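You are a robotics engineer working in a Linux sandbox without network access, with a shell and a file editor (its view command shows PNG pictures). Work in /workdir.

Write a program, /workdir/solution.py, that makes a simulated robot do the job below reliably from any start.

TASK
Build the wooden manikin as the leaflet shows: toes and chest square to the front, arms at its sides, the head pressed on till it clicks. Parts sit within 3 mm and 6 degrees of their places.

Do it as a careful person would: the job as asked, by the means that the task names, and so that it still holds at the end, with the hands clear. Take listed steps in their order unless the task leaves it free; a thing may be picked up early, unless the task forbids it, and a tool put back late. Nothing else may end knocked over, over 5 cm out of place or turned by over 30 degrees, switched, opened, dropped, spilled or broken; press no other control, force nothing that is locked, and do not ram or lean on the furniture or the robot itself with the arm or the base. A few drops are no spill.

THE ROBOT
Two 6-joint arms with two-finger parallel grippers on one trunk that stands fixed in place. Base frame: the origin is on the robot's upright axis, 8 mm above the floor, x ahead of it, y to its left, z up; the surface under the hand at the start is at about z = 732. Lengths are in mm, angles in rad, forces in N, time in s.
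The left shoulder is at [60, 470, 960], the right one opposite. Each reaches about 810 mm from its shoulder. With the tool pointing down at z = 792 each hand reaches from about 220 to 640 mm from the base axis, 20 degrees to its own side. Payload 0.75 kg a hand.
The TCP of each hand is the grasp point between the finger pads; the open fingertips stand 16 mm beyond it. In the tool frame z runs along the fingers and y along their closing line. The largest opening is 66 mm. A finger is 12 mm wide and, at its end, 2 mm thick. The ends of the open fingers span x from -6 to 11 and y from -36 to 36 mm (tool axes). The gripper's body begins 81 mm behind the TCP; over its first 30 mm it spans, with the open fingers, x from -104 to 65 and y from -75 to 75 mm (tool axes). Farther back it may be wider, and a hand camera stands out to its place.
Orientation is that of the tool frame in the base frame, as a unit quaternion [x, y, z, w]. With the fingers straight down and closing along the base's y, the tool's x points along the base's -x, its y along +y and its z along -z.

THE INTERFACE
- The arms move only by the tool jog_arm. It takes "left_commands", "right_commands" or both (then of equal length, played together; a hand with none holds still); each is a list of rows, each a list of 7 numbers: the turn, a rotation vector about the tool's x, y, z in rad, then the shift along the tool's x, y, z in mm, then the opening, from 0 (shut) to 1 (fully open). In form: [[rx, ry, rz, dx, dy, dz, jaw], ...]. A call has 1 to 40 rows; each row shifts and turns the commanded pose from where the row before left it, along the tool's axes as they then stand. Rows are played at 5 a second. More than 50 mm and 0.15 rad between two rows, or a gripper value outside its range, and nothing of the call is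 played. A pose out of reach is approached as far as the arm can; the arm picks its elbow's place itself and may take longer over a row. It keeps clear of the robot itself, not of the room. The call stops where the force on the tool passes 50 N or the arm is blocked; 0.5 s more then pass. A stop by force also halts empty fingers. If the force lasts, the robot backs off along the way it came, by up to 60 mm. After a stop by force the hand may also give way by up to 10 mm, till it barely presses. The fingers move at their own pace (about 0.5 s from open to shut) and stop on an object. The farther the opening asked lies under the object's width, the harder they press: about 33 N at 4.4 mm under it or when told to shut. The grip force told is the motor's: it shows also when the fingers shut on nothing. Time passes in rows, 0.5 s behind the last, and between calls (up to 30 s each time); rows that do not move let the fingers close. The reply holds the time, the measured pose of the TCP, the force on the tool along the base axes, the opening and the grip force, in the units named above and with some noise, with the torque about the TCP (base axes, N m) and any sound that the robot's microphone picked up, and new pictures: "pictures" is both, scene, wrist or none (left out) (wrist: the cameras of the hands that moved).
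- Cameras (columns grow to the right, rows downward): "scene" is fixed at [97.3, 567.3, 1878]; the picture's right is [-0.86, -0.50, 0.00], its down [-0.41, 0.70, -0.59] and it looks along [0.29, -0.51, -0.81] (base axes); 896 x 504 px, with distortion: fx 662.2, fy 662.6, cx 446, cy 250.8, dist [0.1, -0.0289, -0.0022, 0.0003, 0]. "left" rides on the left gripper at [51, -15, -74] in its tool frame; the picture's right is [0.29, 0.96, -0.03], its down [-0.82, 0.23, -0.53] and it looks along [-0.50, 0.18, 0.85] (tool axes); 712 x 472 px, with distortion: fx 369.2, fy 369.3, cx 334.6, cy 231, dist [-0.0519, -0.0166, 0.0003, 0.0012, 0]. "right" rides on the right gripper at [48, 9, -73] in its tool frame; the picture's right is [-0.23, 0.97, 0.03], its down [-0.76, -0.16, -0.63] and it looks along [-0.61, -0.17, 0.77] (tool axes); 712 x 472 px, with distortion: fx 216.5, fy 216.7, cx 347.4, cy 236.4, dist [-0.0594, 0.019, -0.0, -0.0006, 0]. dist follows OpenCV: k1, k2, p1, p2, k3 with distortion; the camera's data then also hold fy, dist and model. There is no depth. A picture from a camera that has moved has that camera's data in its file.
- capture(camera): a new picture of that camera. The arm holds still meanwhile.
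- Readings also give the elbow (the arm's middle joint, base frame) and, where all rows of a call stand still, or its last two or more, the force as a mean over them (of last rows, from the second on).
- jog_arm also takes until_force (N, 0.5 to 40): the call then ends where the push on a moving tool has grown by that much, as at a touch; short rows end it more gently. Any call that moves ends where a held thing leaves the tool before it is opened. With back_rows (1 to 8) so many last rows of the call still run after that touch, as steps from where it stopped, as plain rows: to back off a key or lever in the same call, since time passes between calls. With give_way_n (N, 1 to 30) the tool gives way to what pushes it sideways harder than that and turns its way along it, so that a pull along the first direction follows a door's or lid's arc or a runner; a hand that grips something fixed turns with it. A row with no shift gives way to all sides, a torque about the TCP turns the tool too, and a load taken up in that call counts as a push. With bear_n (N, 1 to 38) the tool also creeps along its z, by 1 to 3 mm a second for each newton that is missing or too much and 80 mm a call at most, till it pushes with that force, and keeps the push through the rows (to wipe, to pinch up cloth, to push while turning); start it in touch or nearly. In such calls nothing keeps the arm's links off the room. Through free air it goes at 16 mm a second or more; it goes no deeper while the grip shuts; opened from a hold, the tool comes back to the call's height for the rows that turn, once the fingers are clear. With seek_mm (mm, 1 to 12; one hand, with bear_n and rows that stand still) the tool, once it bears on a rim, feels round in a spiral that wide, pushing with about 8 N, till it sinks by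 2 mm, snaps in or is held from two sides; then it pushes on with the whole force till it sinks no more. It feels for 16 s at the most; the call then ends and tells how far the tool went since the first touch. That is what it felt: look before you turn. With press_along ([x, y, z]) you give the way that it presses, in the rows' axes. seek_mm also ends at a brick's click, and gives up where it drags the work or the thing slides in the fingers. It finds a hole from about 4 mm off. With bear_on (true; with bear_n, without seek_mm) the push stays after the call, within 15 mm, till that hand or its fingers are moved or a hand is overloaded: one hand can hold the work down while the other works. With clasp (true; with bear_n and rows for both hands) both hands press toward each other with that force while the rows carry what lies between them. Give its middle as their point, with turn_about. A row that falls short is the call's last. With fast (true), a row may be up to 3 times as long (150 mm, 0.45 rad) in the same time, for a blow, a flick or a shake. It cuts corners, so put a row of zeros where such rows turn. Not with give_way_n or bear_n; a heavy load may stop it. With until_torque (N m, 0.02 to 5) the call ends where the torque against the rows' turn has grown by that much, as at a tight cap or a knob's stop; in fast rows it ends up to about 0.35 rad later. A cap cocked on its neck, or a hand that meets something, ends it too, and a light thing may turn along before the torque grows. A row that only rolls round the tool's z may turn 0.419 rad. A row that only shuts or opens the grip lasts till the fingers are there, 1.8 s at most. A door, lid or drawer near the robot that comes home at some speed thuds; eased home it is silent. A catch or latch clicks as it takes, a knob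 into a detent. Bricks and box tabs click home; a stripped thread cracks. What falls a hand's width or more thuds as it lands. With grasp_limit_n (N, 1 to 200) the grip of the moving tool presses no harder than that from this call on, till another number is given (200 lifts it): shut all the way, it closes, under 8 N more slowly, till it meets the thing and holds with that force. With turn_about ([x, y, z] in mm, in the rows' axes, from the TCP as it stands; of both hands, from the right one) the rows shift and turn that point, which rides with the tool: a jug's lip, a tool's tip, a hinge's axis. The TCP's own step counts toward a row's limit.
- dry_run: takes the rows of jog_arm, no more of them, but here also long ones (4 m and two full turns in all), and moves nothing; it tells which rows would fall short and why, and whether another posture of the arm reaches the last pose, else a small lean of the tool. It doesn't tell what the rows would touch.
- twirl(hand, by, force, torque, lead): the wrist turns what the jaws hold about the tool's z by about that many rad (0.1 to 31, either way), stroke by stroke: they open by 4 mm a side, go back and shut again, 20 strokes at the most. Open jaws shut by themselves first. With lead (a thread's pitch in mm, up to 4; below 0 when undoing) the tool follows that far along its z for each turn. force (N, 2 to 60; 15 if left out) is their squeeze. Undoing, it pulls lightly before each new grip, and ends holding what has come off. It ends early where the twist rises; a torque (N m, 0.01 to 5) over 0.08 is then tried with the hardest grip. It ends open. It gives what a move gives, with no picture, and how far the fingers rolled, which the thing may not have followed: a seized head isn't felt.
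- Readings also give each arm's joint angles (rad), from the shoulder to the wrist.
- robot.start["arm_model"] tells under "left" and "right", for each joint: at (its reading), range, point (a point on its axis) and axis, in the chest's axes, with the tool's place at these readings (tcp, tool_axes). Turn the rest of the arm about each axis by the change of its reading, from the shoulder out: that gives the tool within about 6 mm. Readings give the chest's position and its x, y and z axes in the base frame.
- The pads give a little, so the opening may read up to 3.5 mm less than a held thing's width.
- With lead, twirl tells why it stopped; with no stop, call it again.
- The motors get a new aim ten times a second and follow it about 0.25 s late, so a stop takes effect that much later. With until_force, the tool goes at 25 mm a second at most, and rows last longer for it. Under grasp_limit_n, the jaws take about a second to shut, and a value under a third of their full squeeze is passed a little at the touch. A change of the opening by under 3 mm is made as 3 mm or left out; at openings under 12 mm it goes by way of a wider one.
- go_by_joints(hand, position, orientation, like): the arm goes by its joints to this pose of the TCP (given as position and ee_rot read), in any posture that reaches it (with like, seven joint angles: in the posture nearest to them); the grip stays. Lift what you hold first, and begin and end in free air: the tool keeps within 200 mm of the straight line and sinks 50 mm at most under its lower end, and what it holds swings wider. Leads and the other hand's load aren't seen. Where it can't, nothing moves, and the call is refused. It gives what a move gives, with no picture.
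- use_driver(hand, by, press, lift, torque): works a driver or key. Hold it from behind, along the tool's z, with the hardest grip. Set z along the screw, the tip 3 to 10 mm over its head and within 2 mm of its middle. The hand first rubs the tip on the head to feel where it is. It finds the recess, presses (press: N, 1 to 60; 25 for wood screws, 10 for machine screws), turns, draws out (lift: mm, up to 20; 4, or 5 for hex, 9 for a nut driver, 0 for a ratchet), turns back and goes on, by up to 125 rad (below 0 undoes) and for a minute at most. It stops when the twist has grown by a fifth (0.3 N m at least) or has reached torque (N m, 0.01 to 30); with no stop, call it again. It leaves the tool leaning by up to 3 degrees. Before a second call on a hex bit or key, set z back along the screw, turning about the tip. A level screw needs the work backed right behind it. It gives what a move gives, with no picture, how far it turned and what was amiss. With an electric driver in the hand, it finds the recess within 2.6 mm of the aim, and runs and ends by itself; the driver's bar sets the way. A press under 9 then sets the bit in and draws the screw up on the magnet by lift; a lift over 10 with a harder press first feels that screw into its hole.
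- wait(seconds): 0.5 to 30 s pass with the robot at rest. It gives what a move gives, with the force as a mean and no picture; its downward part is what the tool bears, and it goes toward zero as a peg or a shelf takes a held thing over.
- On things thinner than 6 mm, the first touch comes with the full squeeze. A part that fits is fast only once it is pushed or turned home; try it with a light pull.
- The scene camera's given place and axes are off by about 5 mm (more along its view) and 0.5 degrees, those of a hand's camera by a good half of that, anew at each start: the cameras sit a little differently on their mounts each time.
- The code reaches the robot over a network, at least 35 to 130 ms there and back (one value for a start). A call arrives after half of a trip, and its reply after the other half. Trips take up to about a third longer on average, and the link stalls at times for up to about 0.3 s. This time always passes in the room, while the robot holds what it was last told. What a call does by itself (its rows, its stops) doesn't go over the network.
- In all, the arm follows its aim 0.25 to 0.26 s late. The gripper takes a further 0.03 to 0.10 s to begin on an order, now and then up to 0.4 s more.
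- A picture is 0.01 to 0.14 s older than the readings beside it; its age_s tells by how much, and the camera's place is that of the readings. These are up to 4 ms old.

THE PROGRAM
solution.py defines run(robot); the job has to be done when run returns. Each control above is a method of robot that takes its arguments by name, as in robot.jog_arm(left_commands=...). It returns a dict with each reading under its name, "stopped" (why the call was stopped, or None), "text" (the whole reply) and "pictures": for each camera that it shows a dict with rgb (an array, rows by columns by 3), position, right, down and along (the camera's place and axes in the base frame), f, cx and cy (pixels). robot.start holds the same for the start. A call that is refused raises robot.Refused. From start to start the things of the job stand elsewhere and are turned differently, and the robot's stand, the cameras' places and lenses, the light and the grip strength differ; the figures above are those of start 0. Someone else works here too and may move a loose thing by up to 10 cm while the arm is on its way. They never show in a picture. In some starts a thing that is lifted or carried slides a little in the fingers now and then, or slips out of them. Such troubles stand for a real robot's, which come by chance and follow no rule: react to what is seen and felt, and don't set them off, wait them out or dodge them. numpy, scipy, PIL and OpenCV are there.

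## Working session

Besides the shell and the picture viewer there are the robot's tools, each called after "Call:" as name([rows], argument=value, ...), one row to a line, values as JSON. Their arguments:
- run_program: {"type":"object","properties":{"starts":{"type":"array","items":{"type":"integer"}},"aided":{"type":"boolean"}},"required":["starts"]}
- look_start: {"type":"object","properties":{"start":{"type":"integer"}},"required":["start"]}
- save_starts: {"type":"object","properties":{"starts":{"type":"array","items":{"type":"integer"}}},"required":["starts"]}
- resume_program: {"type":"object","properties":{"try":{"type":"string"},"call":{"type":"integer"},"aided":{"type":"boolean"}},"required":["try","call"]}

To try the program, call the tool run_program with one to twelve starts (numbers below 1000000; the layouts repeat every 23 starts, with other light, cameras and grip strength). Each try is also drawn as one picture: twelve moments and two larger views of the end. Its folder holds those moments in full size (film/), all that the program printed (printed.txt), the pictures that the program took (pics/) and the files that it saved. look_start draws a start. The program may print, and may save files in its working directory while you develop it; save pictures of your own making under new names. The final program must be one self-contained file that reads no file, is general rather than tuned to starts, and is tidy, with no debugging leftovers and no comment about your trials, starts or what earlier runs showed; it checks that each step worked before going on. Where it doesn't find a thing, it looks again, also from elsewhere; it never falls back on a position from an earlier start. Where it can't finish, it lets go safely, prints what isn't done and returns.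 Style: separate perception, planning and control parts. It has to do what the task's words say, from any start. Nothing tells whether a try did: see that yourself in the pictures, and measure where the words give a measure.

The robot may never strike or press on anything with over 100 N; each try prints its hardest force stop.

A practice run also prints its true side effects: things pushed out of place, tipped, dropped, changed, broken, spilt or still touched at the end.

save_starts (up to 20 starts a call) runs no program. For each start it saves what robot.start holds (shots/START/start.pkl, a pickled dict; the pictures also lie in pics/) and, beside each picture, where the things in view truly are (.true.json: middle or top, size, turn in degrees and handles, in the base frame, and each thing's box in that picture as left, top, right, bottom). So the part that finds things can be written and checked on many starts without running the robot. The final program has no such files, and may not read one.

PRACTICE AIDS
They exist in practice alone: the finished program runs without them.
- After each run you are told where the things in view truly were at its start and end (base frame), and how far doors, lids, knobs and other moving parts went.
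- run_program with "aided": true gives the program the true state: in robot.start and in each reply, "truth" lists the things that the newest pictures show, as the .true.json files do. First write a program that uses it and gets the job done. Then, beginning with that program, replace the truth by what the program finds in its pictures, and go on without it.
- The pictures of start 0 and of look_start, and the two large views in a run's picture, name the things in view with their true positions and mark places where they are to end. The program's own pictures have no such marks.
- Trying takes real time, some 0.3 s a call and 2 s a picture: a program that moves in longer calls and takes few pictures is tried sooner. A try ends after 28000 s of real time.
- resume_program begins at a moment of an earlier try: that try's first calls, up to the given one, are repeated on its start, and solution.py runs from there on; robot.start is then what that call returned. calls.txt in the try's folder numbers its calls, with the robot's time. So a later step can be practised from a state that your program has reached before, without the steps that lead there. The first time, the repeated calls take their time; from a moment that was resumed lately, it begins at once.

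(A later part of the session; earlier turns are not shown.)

Call:
run_program(starts=[308,309,310,311,312,316])

```text
start 308: the program ran to its end; ended at 1496 s after 852 calls; force stops 0; side effects: none; picture: runs/066_start308/film.png
truly, at the start (base frame, mm): manikin plinth middle [354.0, 24.0, 827.0], turned 71.0 degrees; manikin shin middle [308.0, -186.0, 782.0], turned 119.0 degrees; manikin thigh middle [397.0, -113.0, 783.0], turned 62.0 degrees; manikin shin middle [348.0, -114.0, 782.0], turned -60.0 degrees; manikin thigh middle [544.0, -315.0, 773.0], turned 43.0 degrees; hip block middle [547.0, 114.0, 807.0], turned -97.0 degrees; waist ball middle [407.0, -230.0, 762.0], turned -114.0 degrees; chest block middle [509.0, -16.0, 778.0], turned -138.0 degrees; manikin arm middle [533.0, 170.0, 820.0], turned -94.0 degrees; manikin arm middle [488.0, -216.0, 820.0], turned -94.0 degrees; manikin head middle [475.0, -102.0, 765.0], turned 102.0 degrees; manikin board middle [431.0, -31.0, 812.0], turned -94.0 degrees; teal t-shirt middle [561.0, -461.0, 781.0], its own corners (two of the hem, then the upper outer ends) [[501.0, -462.0, 750.0], [555.0, -458.0, 750.0], [591.0, -563.0, 749.0], [514.0, -381.0, 750.0]], the middle of its top edge [646.0, -474.0, 752.0], 19% lying open; shirt basket middle [558.0, -472.0, 773.0], turned -92.0 degrees
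truly, at the end (base frame, mm): manikin plinth middle [354.0, 23.0, 827.0], turned 71.0 degrees; manikin shin middle [368.0, 31.0, 800.0], turned 70.0 degrees; manikin thigh middle [358.0, 35.0, 856.0], turned 34.0 degrees; manikin shin middle [360.0, 9.0, 800.0], turned 69.0 degrees; manikin thigh middle [350.0, 12.0, 856.0], turned -173.0 degrees; hip block middle [353.0, 24.0, 937.0], turned -109.0 degrees; waist ball middle [353.0, 23.0, 923.0], turned 21.0 degrees; chest block middle [353.0, 23.0, 954.0], turned -109.0 degrees; manikin arm middle [364.0, 54.0, 916.0], turned 70.0 degrees; manikin arm middle [343.0, -8.0, 916.0], turned -108.0 degrees; manikin head middle [353.0, 24.0, 999.0], turned -112.0 degrees; teal t-shirt middle [561.0, -461.0, 781.0], its own corners (two of the hem, then the upper outer ends) [[501.0, -462.0, 750.0], [555.0, -458.0, 750.0], [591.0, -563.0, 749.0], [514.0, -381.0, 750.0]], the middle of its top edge [646.0, -474.0, 752.0], 19% lying open; shirt basket middle [558.0, -472.0, 773.0], turned -92.0 degrees; folded teal t-shirt middle [613.0, 379.0, 795.0]; folded teal t-shirt middle [610.0, 374.0, 774.0]
done: the manikin is built and its head has clicked

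start 309: the program ran to its end; ended at 2278 s after 1166 calls; force stops 0; side effects: none; picture: runs/066_start309/film.png
truly, at the start (base frame, mm): manikin plinth middle [448.0, -96.0, 834.0], turned 94.0 degrees; manikin shin middle [636.0, -43.0, 788.0], turned -71.0 degrees; manikin thigh middle [556.0, -214.0, 789.0], turned 131.0 degrees; manikin shin middle [418.0, -225.0, 787.0], turned -10.0 degrees; manikin thigh middle [679.0, -306.0, 778.0], turned 49.0 degrees; hip block middle [494.0, 82.0, 814.0], turned -140.0 degrees; waist ball middle [377.0, -309.0, 756.0], turned 150.0 degrees; chest block middle [531.0, -261.0, 783.0], turned 168.0 degrees; manikin arm middle [635.0, 109.0, 827.0], turned -91.0 degrees; manikin arm middle [604.0, -293.0, 827.0], turned -91.0 degrees; manikin head middle [599.0, -251.0, 770.0], turned -160.0 degrees; manikin board middle [537.0, -104.0, 818.0], turned -92.0 degrees; teal t-shirt middle [690.0, -516.0, 785.0], its own corners (two of the hem, then the upper outer ends) [[630.0, -519.0, 754.0], [684.0, -513.0, 754.0], [726.0, -616.0, 754.0], [640.0, -439.0, 754.0]], the middle of its top edge [775.0, -524.0, 756.0], 19% lying open; shirt basket middle [688.0, -527.0, 780.0], turned -89.0 degrees
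truly, at the end (base frame, mm): manikin plinth middle [448.0, -97.0, 834.0], turned 94.0 degrees; manikin shin middle [459.0, -83.0, 806.0], turned 93.0 degrees; manikin thigh middle [447.0, -84.0, 864.0], turned -142.0 degrees; manikin shin middle [460.0, -109.0, 806.0], turned 92.0 degrees; manikin thigh middle [449.0, -109.0, 864.0], turned 152.0 degrees; hip block middle [448.0, -97.0, 948.0], turned -86.0 degrees; waist ball middle [448.0, -97.0, 933.0], turned -55.0 degrees; chest block middle [447.0, -97.0, 965.0], turned -88.0 degrees; manikin arm middle [449.0, -131.0, 926.0], turned -86.0 degrees; manikin arm middle [447.0, -63.0, 926.0], turned 91.0 degrees; manikin head middle [448.0, -97.0, 1012.0], turned 171.0 degrees
trouble: the waist is not seen where it should be
done: the manikin is built and its head has clicked

start 310: the program ran to its end; ended at 1859 s after 1016 calls; force stops 0; side effects: none; picture: runs/066_start310/film.png
truly, at the start (base frame, mm): manikin plinth middle [357.0, -137.0, 827.0], turned 179.0 degrees; manikin shin middle [454.0, 123.0, 780.0], turned -180.0 degrees; manikin thigh middle [530.0, -32.0, 781.0], turned -157.0 degrees; manikin shin middle [461.0, -372.0, 780.0], turned 88.0 degrees; manikin thigh middle [343.0, -270.0, 781.0], turned -68.0 degrees; hip block middle [445.0, 33.0, 807.0], turned 17.0 degrees; waist ball middle [421.0, -253.0, 759.0], turned -104.0 degrees; chest block middle [364.0, 95.0, 776.0], turned 50.0 degrees; manikin arm middle [531.0, 78.0, 821.0], turned -89.0 degrees; manikin arm middle [513.0, -331.0, 821.0], turned -89.0 degrees; manikin head middle [499.0, -278.0, 762.0], turned -9.0 degrees; manikin board middle [439.0, -141.0, 811.0], turned -90.0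 degrees; teal t-shirt middle [593.0, -560.0, 777.0], its own corners (two of the hem, then the upper outer ends) [[533.0, -561.0, 746.0], [587.0, -557.0, 746.0], [625.0, -661.0, 746.0], [546.0, -480.0, 746.0]], the middle of its top edge [678.0, -571.0, 748.0], 19% lying open
truly, at the end (base frame, mm): manikin plinth middle [357.0, -137.0, 827.0], turned 179.0 degrees; manikin shin middle [345.0, -125.0, 799.0], turned 179.0 degrees; manikin thigh middle [370.0, -137.0, 858.0], turned 108.0 degrees; manikin shin middle [370.0, -125.0, 799.0], turned 178.0 degrees; manikin thigh middle [345.0, -137.0, 858.0], turned 93.0 degrees; hip block middle [357.0, -136.0, 943.0], turned -1.0 degrees; waist ball middle [357.0, -137.0, 928.0], turned 100.0 degrees; chest block middle [358.0, -137.0, 961.0], turned -2.0 degrees; manikin arm middle [392.0, -138.0, 921.0], turned 0.0 degrees; manikin arm middle [323.0, -136.0, 921.0], turned 179.0 degrees; manikin head middle [357.0, -136.0, 1009.0], turned -77.0 degrees; folded teal t-shirt middle [593.0, 345.0, 791.0]; folded teal t-shirt middle [592.0, 339.0, 771.0]; teal t-shirt middle [593.0, -560.0, 777.0], its own corners (two of the hem, then the upper outer ends) [[533.0, -561.0, 746.0], [587.0, -557.0, 746.0], [625.0, -661.0, 746.0], [546.0, -480.0, 746.0]], the middle of its top edge [678.0, -571.0, 748.0], 19% lying open; manikin board middle [439.0, -141.0, 811.0], turned -90.0 degrees; folded teal t-shirt middle [598.0, 345.0, 751.0]
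done: the manikin is built and its head has clicked

start 311: the program ran to its end; ended at 2190 s after 1217 calls; force stops 0; side effects: none; picture: runs/066_start311/film.png
truly, at the start (base frame, mm): manikin plinth middle [326.0, -25.0, 826.0], turned 83.0 degrees; manikin shin middle [367.0, 83.0, 779.0], turned 174.0 degrees; manikin thigh middle [593.0, 57.0, 780.0], turned 74.0 degrees; manikin shin middle [396.0, -274.0, 779.0], turned -64.0 degrees; manikin thigh middle [409.0, -195.0, 780.0], turned -162.0 degrees; hip block middle [490.0, 139.0, 805.0], turned 11.0 degrees; waist ball middle [522.0, 74.0, 757.0], turned -147.0 degrees; chest block middle [460.0, 183.0, 774.0], turned 102.0 degrees; manikin arm middle [558.0, 148.0, 819.0], turned -94.0 degrees; manikin arm middle [510.0, -261.0, 819.0], turned -94.0 degrees; manikin head middle [513.0, -200.0, 761.0], turned -113.0 degrees; manikin board middle [450.0, -65.0, 810.0], turned -94.0 degrees; teal t-shirt middle [590.0, -508.0, 776.0], its own corners (two of the hem, then the upper outer ends) [[530.0, -505.0, 745.0], [583.0, -505.0, 745.0], [613.0, -612.0, 744.0], [549.0, -425.0, 744.0]], the middle of its top edge [673.0, -526.0, 747.0], 19% lying open; shirt basket middle [586.0, -519.0, 772.0], turned -96.0 degrees; manikin leaflet middle [781.0, -55.0, 872.0], turned -103.0 degrees
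truly, at the end (base frame, mm): manikin plinth middle [362.0, -27.0, 826.0], turned 84.0 degrees; manikin shin middle [376.0, -16.0, 797.0], turned 84.0 degrees; manikin thigh middle [364.0, -14.0, 857.0], turned 39.0 degrees; manikin shin middle [373.0, -41.0, 797.0], turned 82.0 degrees; manikin thigh middle [361.0, -39.0, 857.0], turned -53.0 degrees; hip block middle [362.0, -27.0, 943.0], turned -98.0 degrees; waist ball middle [363.0, -27.0, 928.0], turned 139.0 degrees; chest block middle [362.0, -27.0, 961.0], turned -97.0 degrees; manikin arm middle [358.0, -61.0, 920.0], turned -99.0 degrees; manikin arm middle [367.0, 7.0, 920.0], turned 83.0 degrees; manikin head middle [362.0, -27.0, 1008.0], turned -50.0 degrees; teal t-shirt middle [590.0, -508.0, 776.0], its own corners (two of the hem, then the upper outer ends) [[530.0, -505.0, 745.0], [583.0, -505.0, 745.0], [613.0, -612.0, 744.0], [549.0, -425.0, 744.0]], the middle of its top edge [673.0, -526.0, 747.0], 19% lying open; shirt basket middle [586.0, -519.0, 772.0], turned -96.0 degrees
done: the manikin is built and its head has clicked

start 312: the program ran to its end; ended at 2130 s after 1133 calls; force stops 0; side effects: none; picture: runs/066_start312/film.png
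truly, at the start (base frame, mm): manikin plinth middle [313.0, -199.0, 811.0], turned 171.0 degrees; manikin shin middle [429.0, -163.0, 769.0], turned -99.0 degrees; manikin thigh middle [647.0, 117.0, 760.0], turned 7.0 degrees; manikin shin middle [402.0, 54.0, 769.0], turned -18.0 degrees; manikin thigh middle [616.0, -98.0, 760.0], turned -25.0 degrees; hip block middle [351.0, -91.0, 794.0], turned 171.0 degrees; waist ball middle [452.0, 77.0, 749.0], turned 122.0 degrees; chest block middle [328.0, 58.0, 756.0], turned -152.0 degrees; manikin arm middle [576.0, 120.0, 806.0], turned -95.0 degrees; manikin arm middle [521.0, -255.0, 806.0], turned -95.0 degrees; manikin head middle [526.0, -198.0, 753.0], turned 39.0 degrees; manikin board middle [471.0, -73.0, 798.0], turned -95.0 degrees; teal t-shirt middle [589.0, -505.0, 769.0], its own corners (two of the hem, then the upper outer ends) [[528.0, -502.0, 738.0], [582.0, -502.0, 738.0], [613.0, -608.0, 738.0], [546.0, -423.0, 738.0]], the middle of its top edge [672.0, -522.0, 740.0], 19% lying open; shirt basket middle [585.0, -516.0, 762.0], turned -95.0 degrees; manikin leaflet middle [785.0, -145.0, 865.0], turned -86.0 degrees; folded teal t-shirt middle [651.0, 298.0, 783.0]
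truly, at the end (base frame, mm): manikin plinth middle [338.0, -203.0, 813.0], turned 170.0 degrees; manikin shin middle [351.0, -195.0, 786.0], turned 170.0 degrees; manikin thigh middle [349.0, -206.0, 841.0], turned -177.0 degrees; manikin shin middle [329.0, -191.0, 786.0], turned 167.0 degrees; manikin thigh middle [326.0, -201.0, 841.0], turned 122.0 degrees; hip block middle [338.0, -203.0, 920.0], turned -10.0 degrees; waist ball middle [338.0, -203.0, 906.0], turned -126.0 degrees; chest block middle [337.0, -204.0, 936.0], turned -10.0 degrees; manikin arm middle [369.0, -209.0, 899.0], turned -10.0 degrees; manikin arm middle [306.0, -198.0, 899.0], turned 170.0 degrees; manikin head middle [338.0, -203.0, 980.0], turned -39.0 degrees; teal t-shirt middle [589.0, -505.0, 769.0], its own corners (two of the hem, then the upper outer ends) [[528.0, -502.0, 738.0], [582.0, -502.0, 738.0], [613.0, -608.0, 738.0], [546.0, -423.0, 738.0]], the middle of its top edge [672.0, -522.0, 740.0], 19% lying open
trouble: the plinth is not seen where it should be
done: the manikin is built and its head has clicked

start 316: the program ran to its end; ended at 1765 s after 997 calls; force stops 0; side effects: none; picture: runs/066_start316/film.png
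truly, at the start (base frame, mm): manikin plinth middle [362.0, 1.0, 829.0], turned 25.0 degrees; manikin shin middle [608.0, 103.0, 782.0], turned 151.0 degrees; manikin thigh middle [535.0, 164.0, 783.0], turned 17.0 degrees; manikin shin middle [464.0, -227.0, 782.0], turned 84.0 degrees; manikin thigh middle [541.0, -127.0, 783.0], turned 61.0 degrees; hip block middle [347.0, 160.0, 809.0], turned 74.0 degrees; waist ball middle [352.0, 101.0, 760.0], turned 43.0 degrees; chest block middle [466.0, 206.0, 778.0], turned -19.0 degrees; manikin arm middle [581.0, 163.0, 822.0], turned -96.0 degrees; manikin arm middle [513.0, -243.0, 822.0], turned -96.0 degrees; manikin head middle [519.0, -196.0, 764.0], turned -101.0 degrees; manikin board middle [463.0, -44.0, 813.0], turned -97.0 degrees; folded teal t-shirt middle [680.0, 406.0, 792.0]; folded teal t-shirt middle [683.0, 401.0, 772.0]; folded teal t-shirt middle [684.0, 409.0, 752.0]
truly, at the end (base frame, mm): manikin plinth middle [363.0, 1.0, 829.0], turned 25.0 degrees; manikin shin middle [379.0, -5.0, 800.0], turned 24.0 degrees; manikin thigh middle [352.0, -4.0, 859.0], turned 23.0 degrees; manikin shin middle [356.0, -14.0, 800.0], turned 24.0 degrees; manikin thigh middle [374.0, 6.0, 859.0], turned 87.0 degrees; hip block middle [363.0, 2.0, 945.0], turned 25.0 degrees; waist ball middle [363.0, 2.0, 931.0], turned 13.0 degrees; chest block middle [363.0, 1.0, 963.0], turned -154.0 degrees; manikin arm middle [332.0, -14.0, 923.0], turned -155.0 degrees; manikin arm middle [394.0, 17.0, 923.0], turned 27.0 degrees; manikin head middle [363.0, 2.0, 1011.0], turned -73.0 degrees; teal t-shirt middle [610.0, -485.0, 779.0], its own corners (two of the hem, then the upper outer ends) [[549.0,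 -485.0, 748.0], [603.0, -482.0, 748.0], [638.0, -588.0, 747.0], [564.0, -405.0, 747.0]], the middle of its top edge [694.0, -499.0, 750.0], 19% lying open
done: the manikin is built and its head has clicked
```

```bash
cd /workdir && md5sum solution.py old/final_065.py && wc -l solution.py && python3 -c "import ast;ast.parse(open('solution.py').read());print('ok')" && ls runs | tail -20 && grep -nE "open\(|np\.load|pickle|imwrite|\.save\(|truth" solution.py; for d in runs/066_*; do echo == $d; ls $d; cat $d/printed.txt | tail -8; done
```

```text
6069ce1240bcee7249c25d666fcc12a8  solution.py
6069ce1240bcee7249c25d666fcc12a8  old/final_065.py
2650 solution.py
ok
061_start290
062_start278
062_start279
062_start282
062_start289
063_start289
064_start291
064_start292
064_start296
064_start298
065_start299
065_start304
065_start306
065_start318
066_start308
066_start309
066_start310
066_start311
066_start312
066_start316
272:        """How far points are outside; near edges it tells a little less than the truth."""
1263:    def is_open(start, end, care):
1271:        if is_open(outward[-1][-1], inward[-1][-1], care):
1278:            if len(way) < 3 and is_open(way[-1], via, care):
== runs/066_start308
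calls.txt
film
film.png
pics
printed.txt
solution.py
done: the manikin is built and its head has clicked
== runs/066_start309
calls.txt
film
film.png
pics
printed.txt
solution.py
trouble: the waist is not seen where it should be
done: the manikin is built and its head has clicked
== runs/066_start310
calls.txt
film
film.png
pics
printed.txt
solution.py
done: the manikin is built and its head has clicked
== runs/066_start311
calls.txt
film
film.png
pics
printed.txt
solution.py
done: the manikin is built and its head has clicked
== runs/066_start312
calls.txt
film
film.png
pics
printed.txt
solution.py
trouble: the plinth is not seen where it should be
done: the manikin is built and its head has clicked
== runs/066_start316
calls.txt
film
film.png
pics
printed.txt
solution.py
done: the manikin is built and its head has clicked
```

View /workdir/runs/066_start309/film.png

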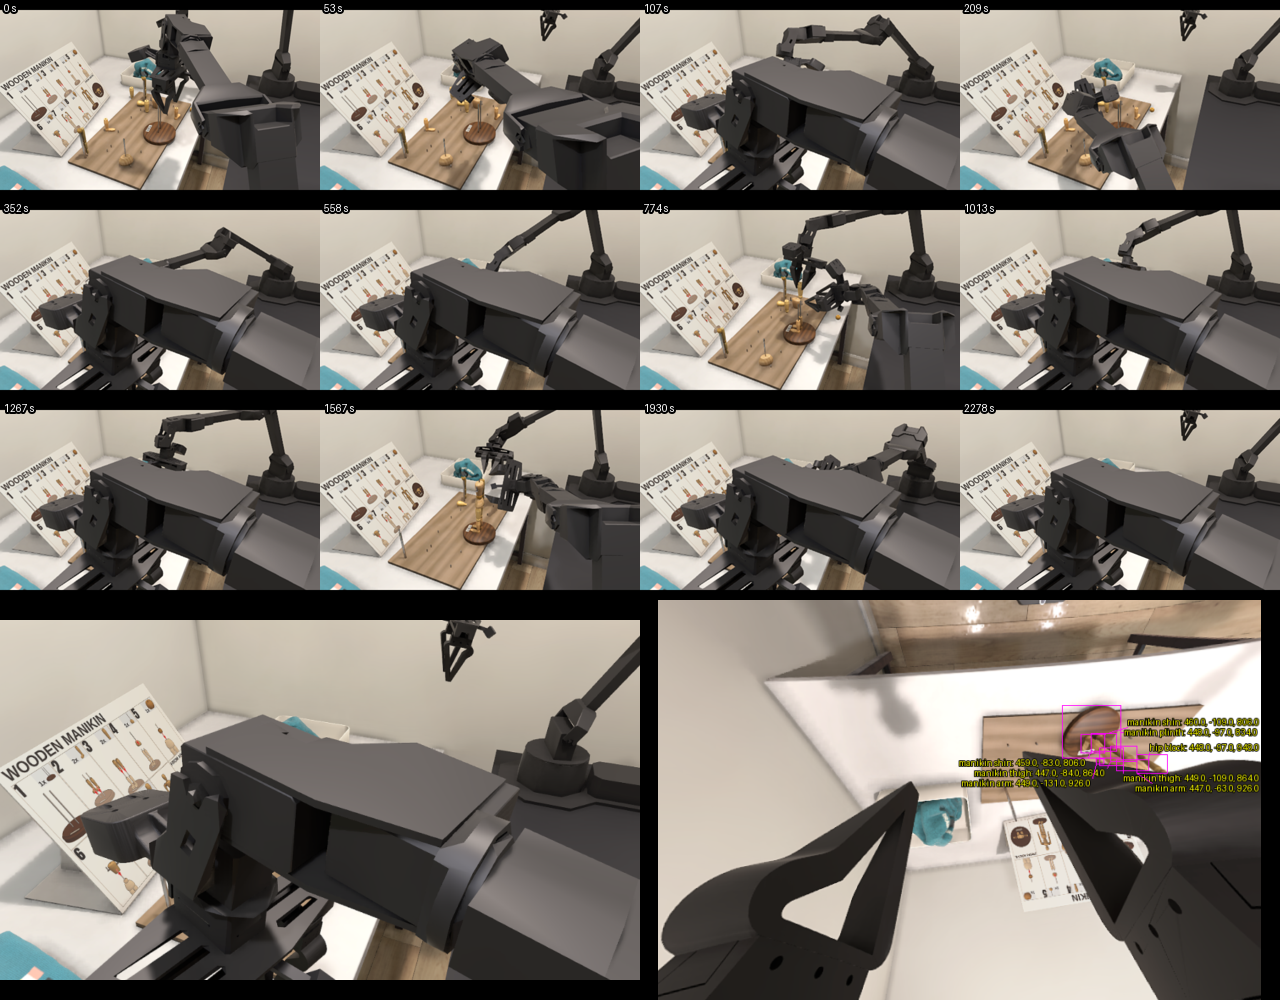

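View /workdir/runs/066_start312/film.png

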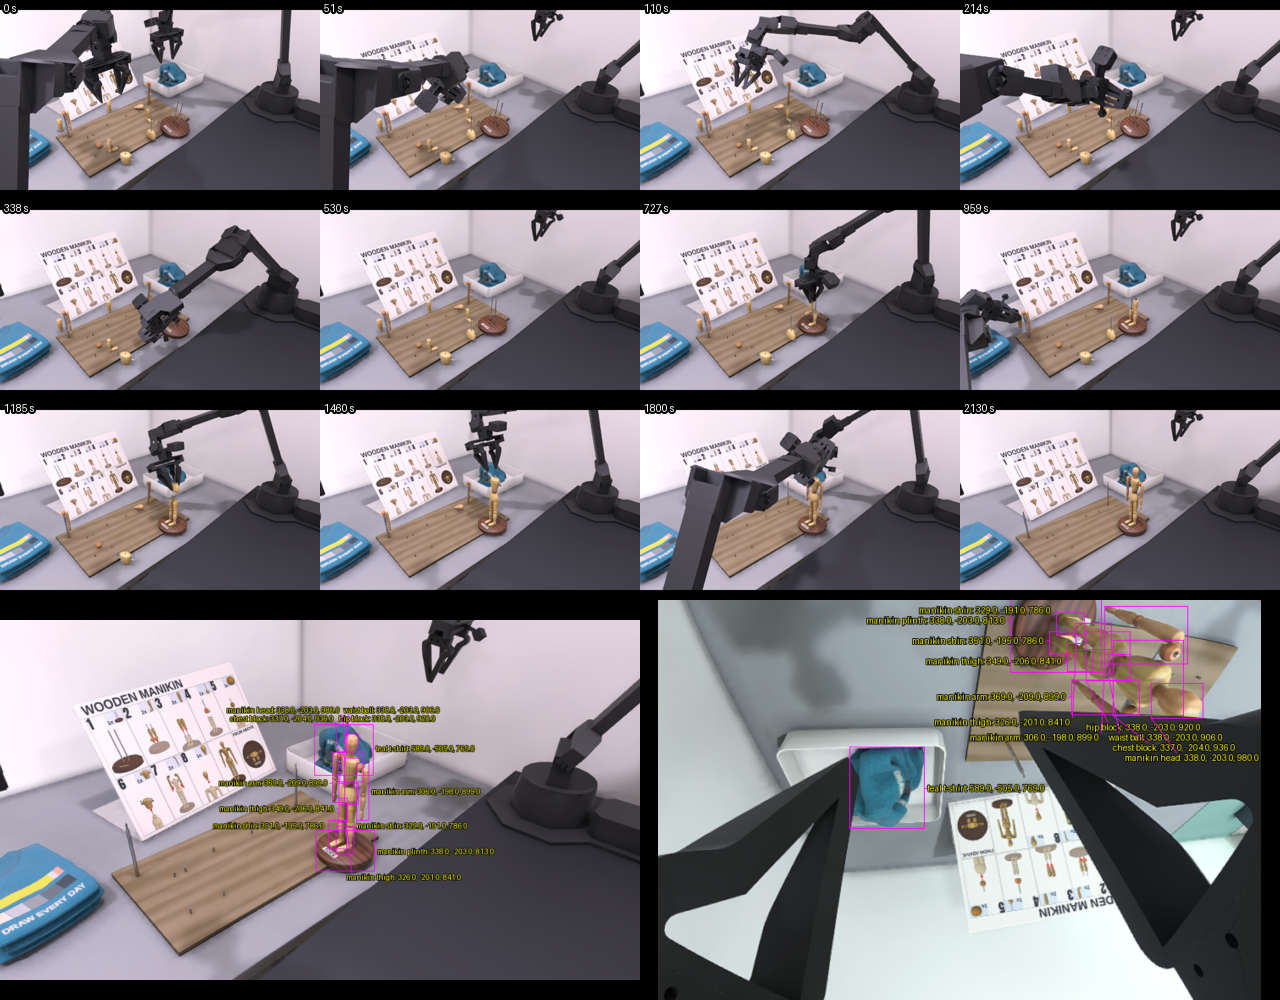

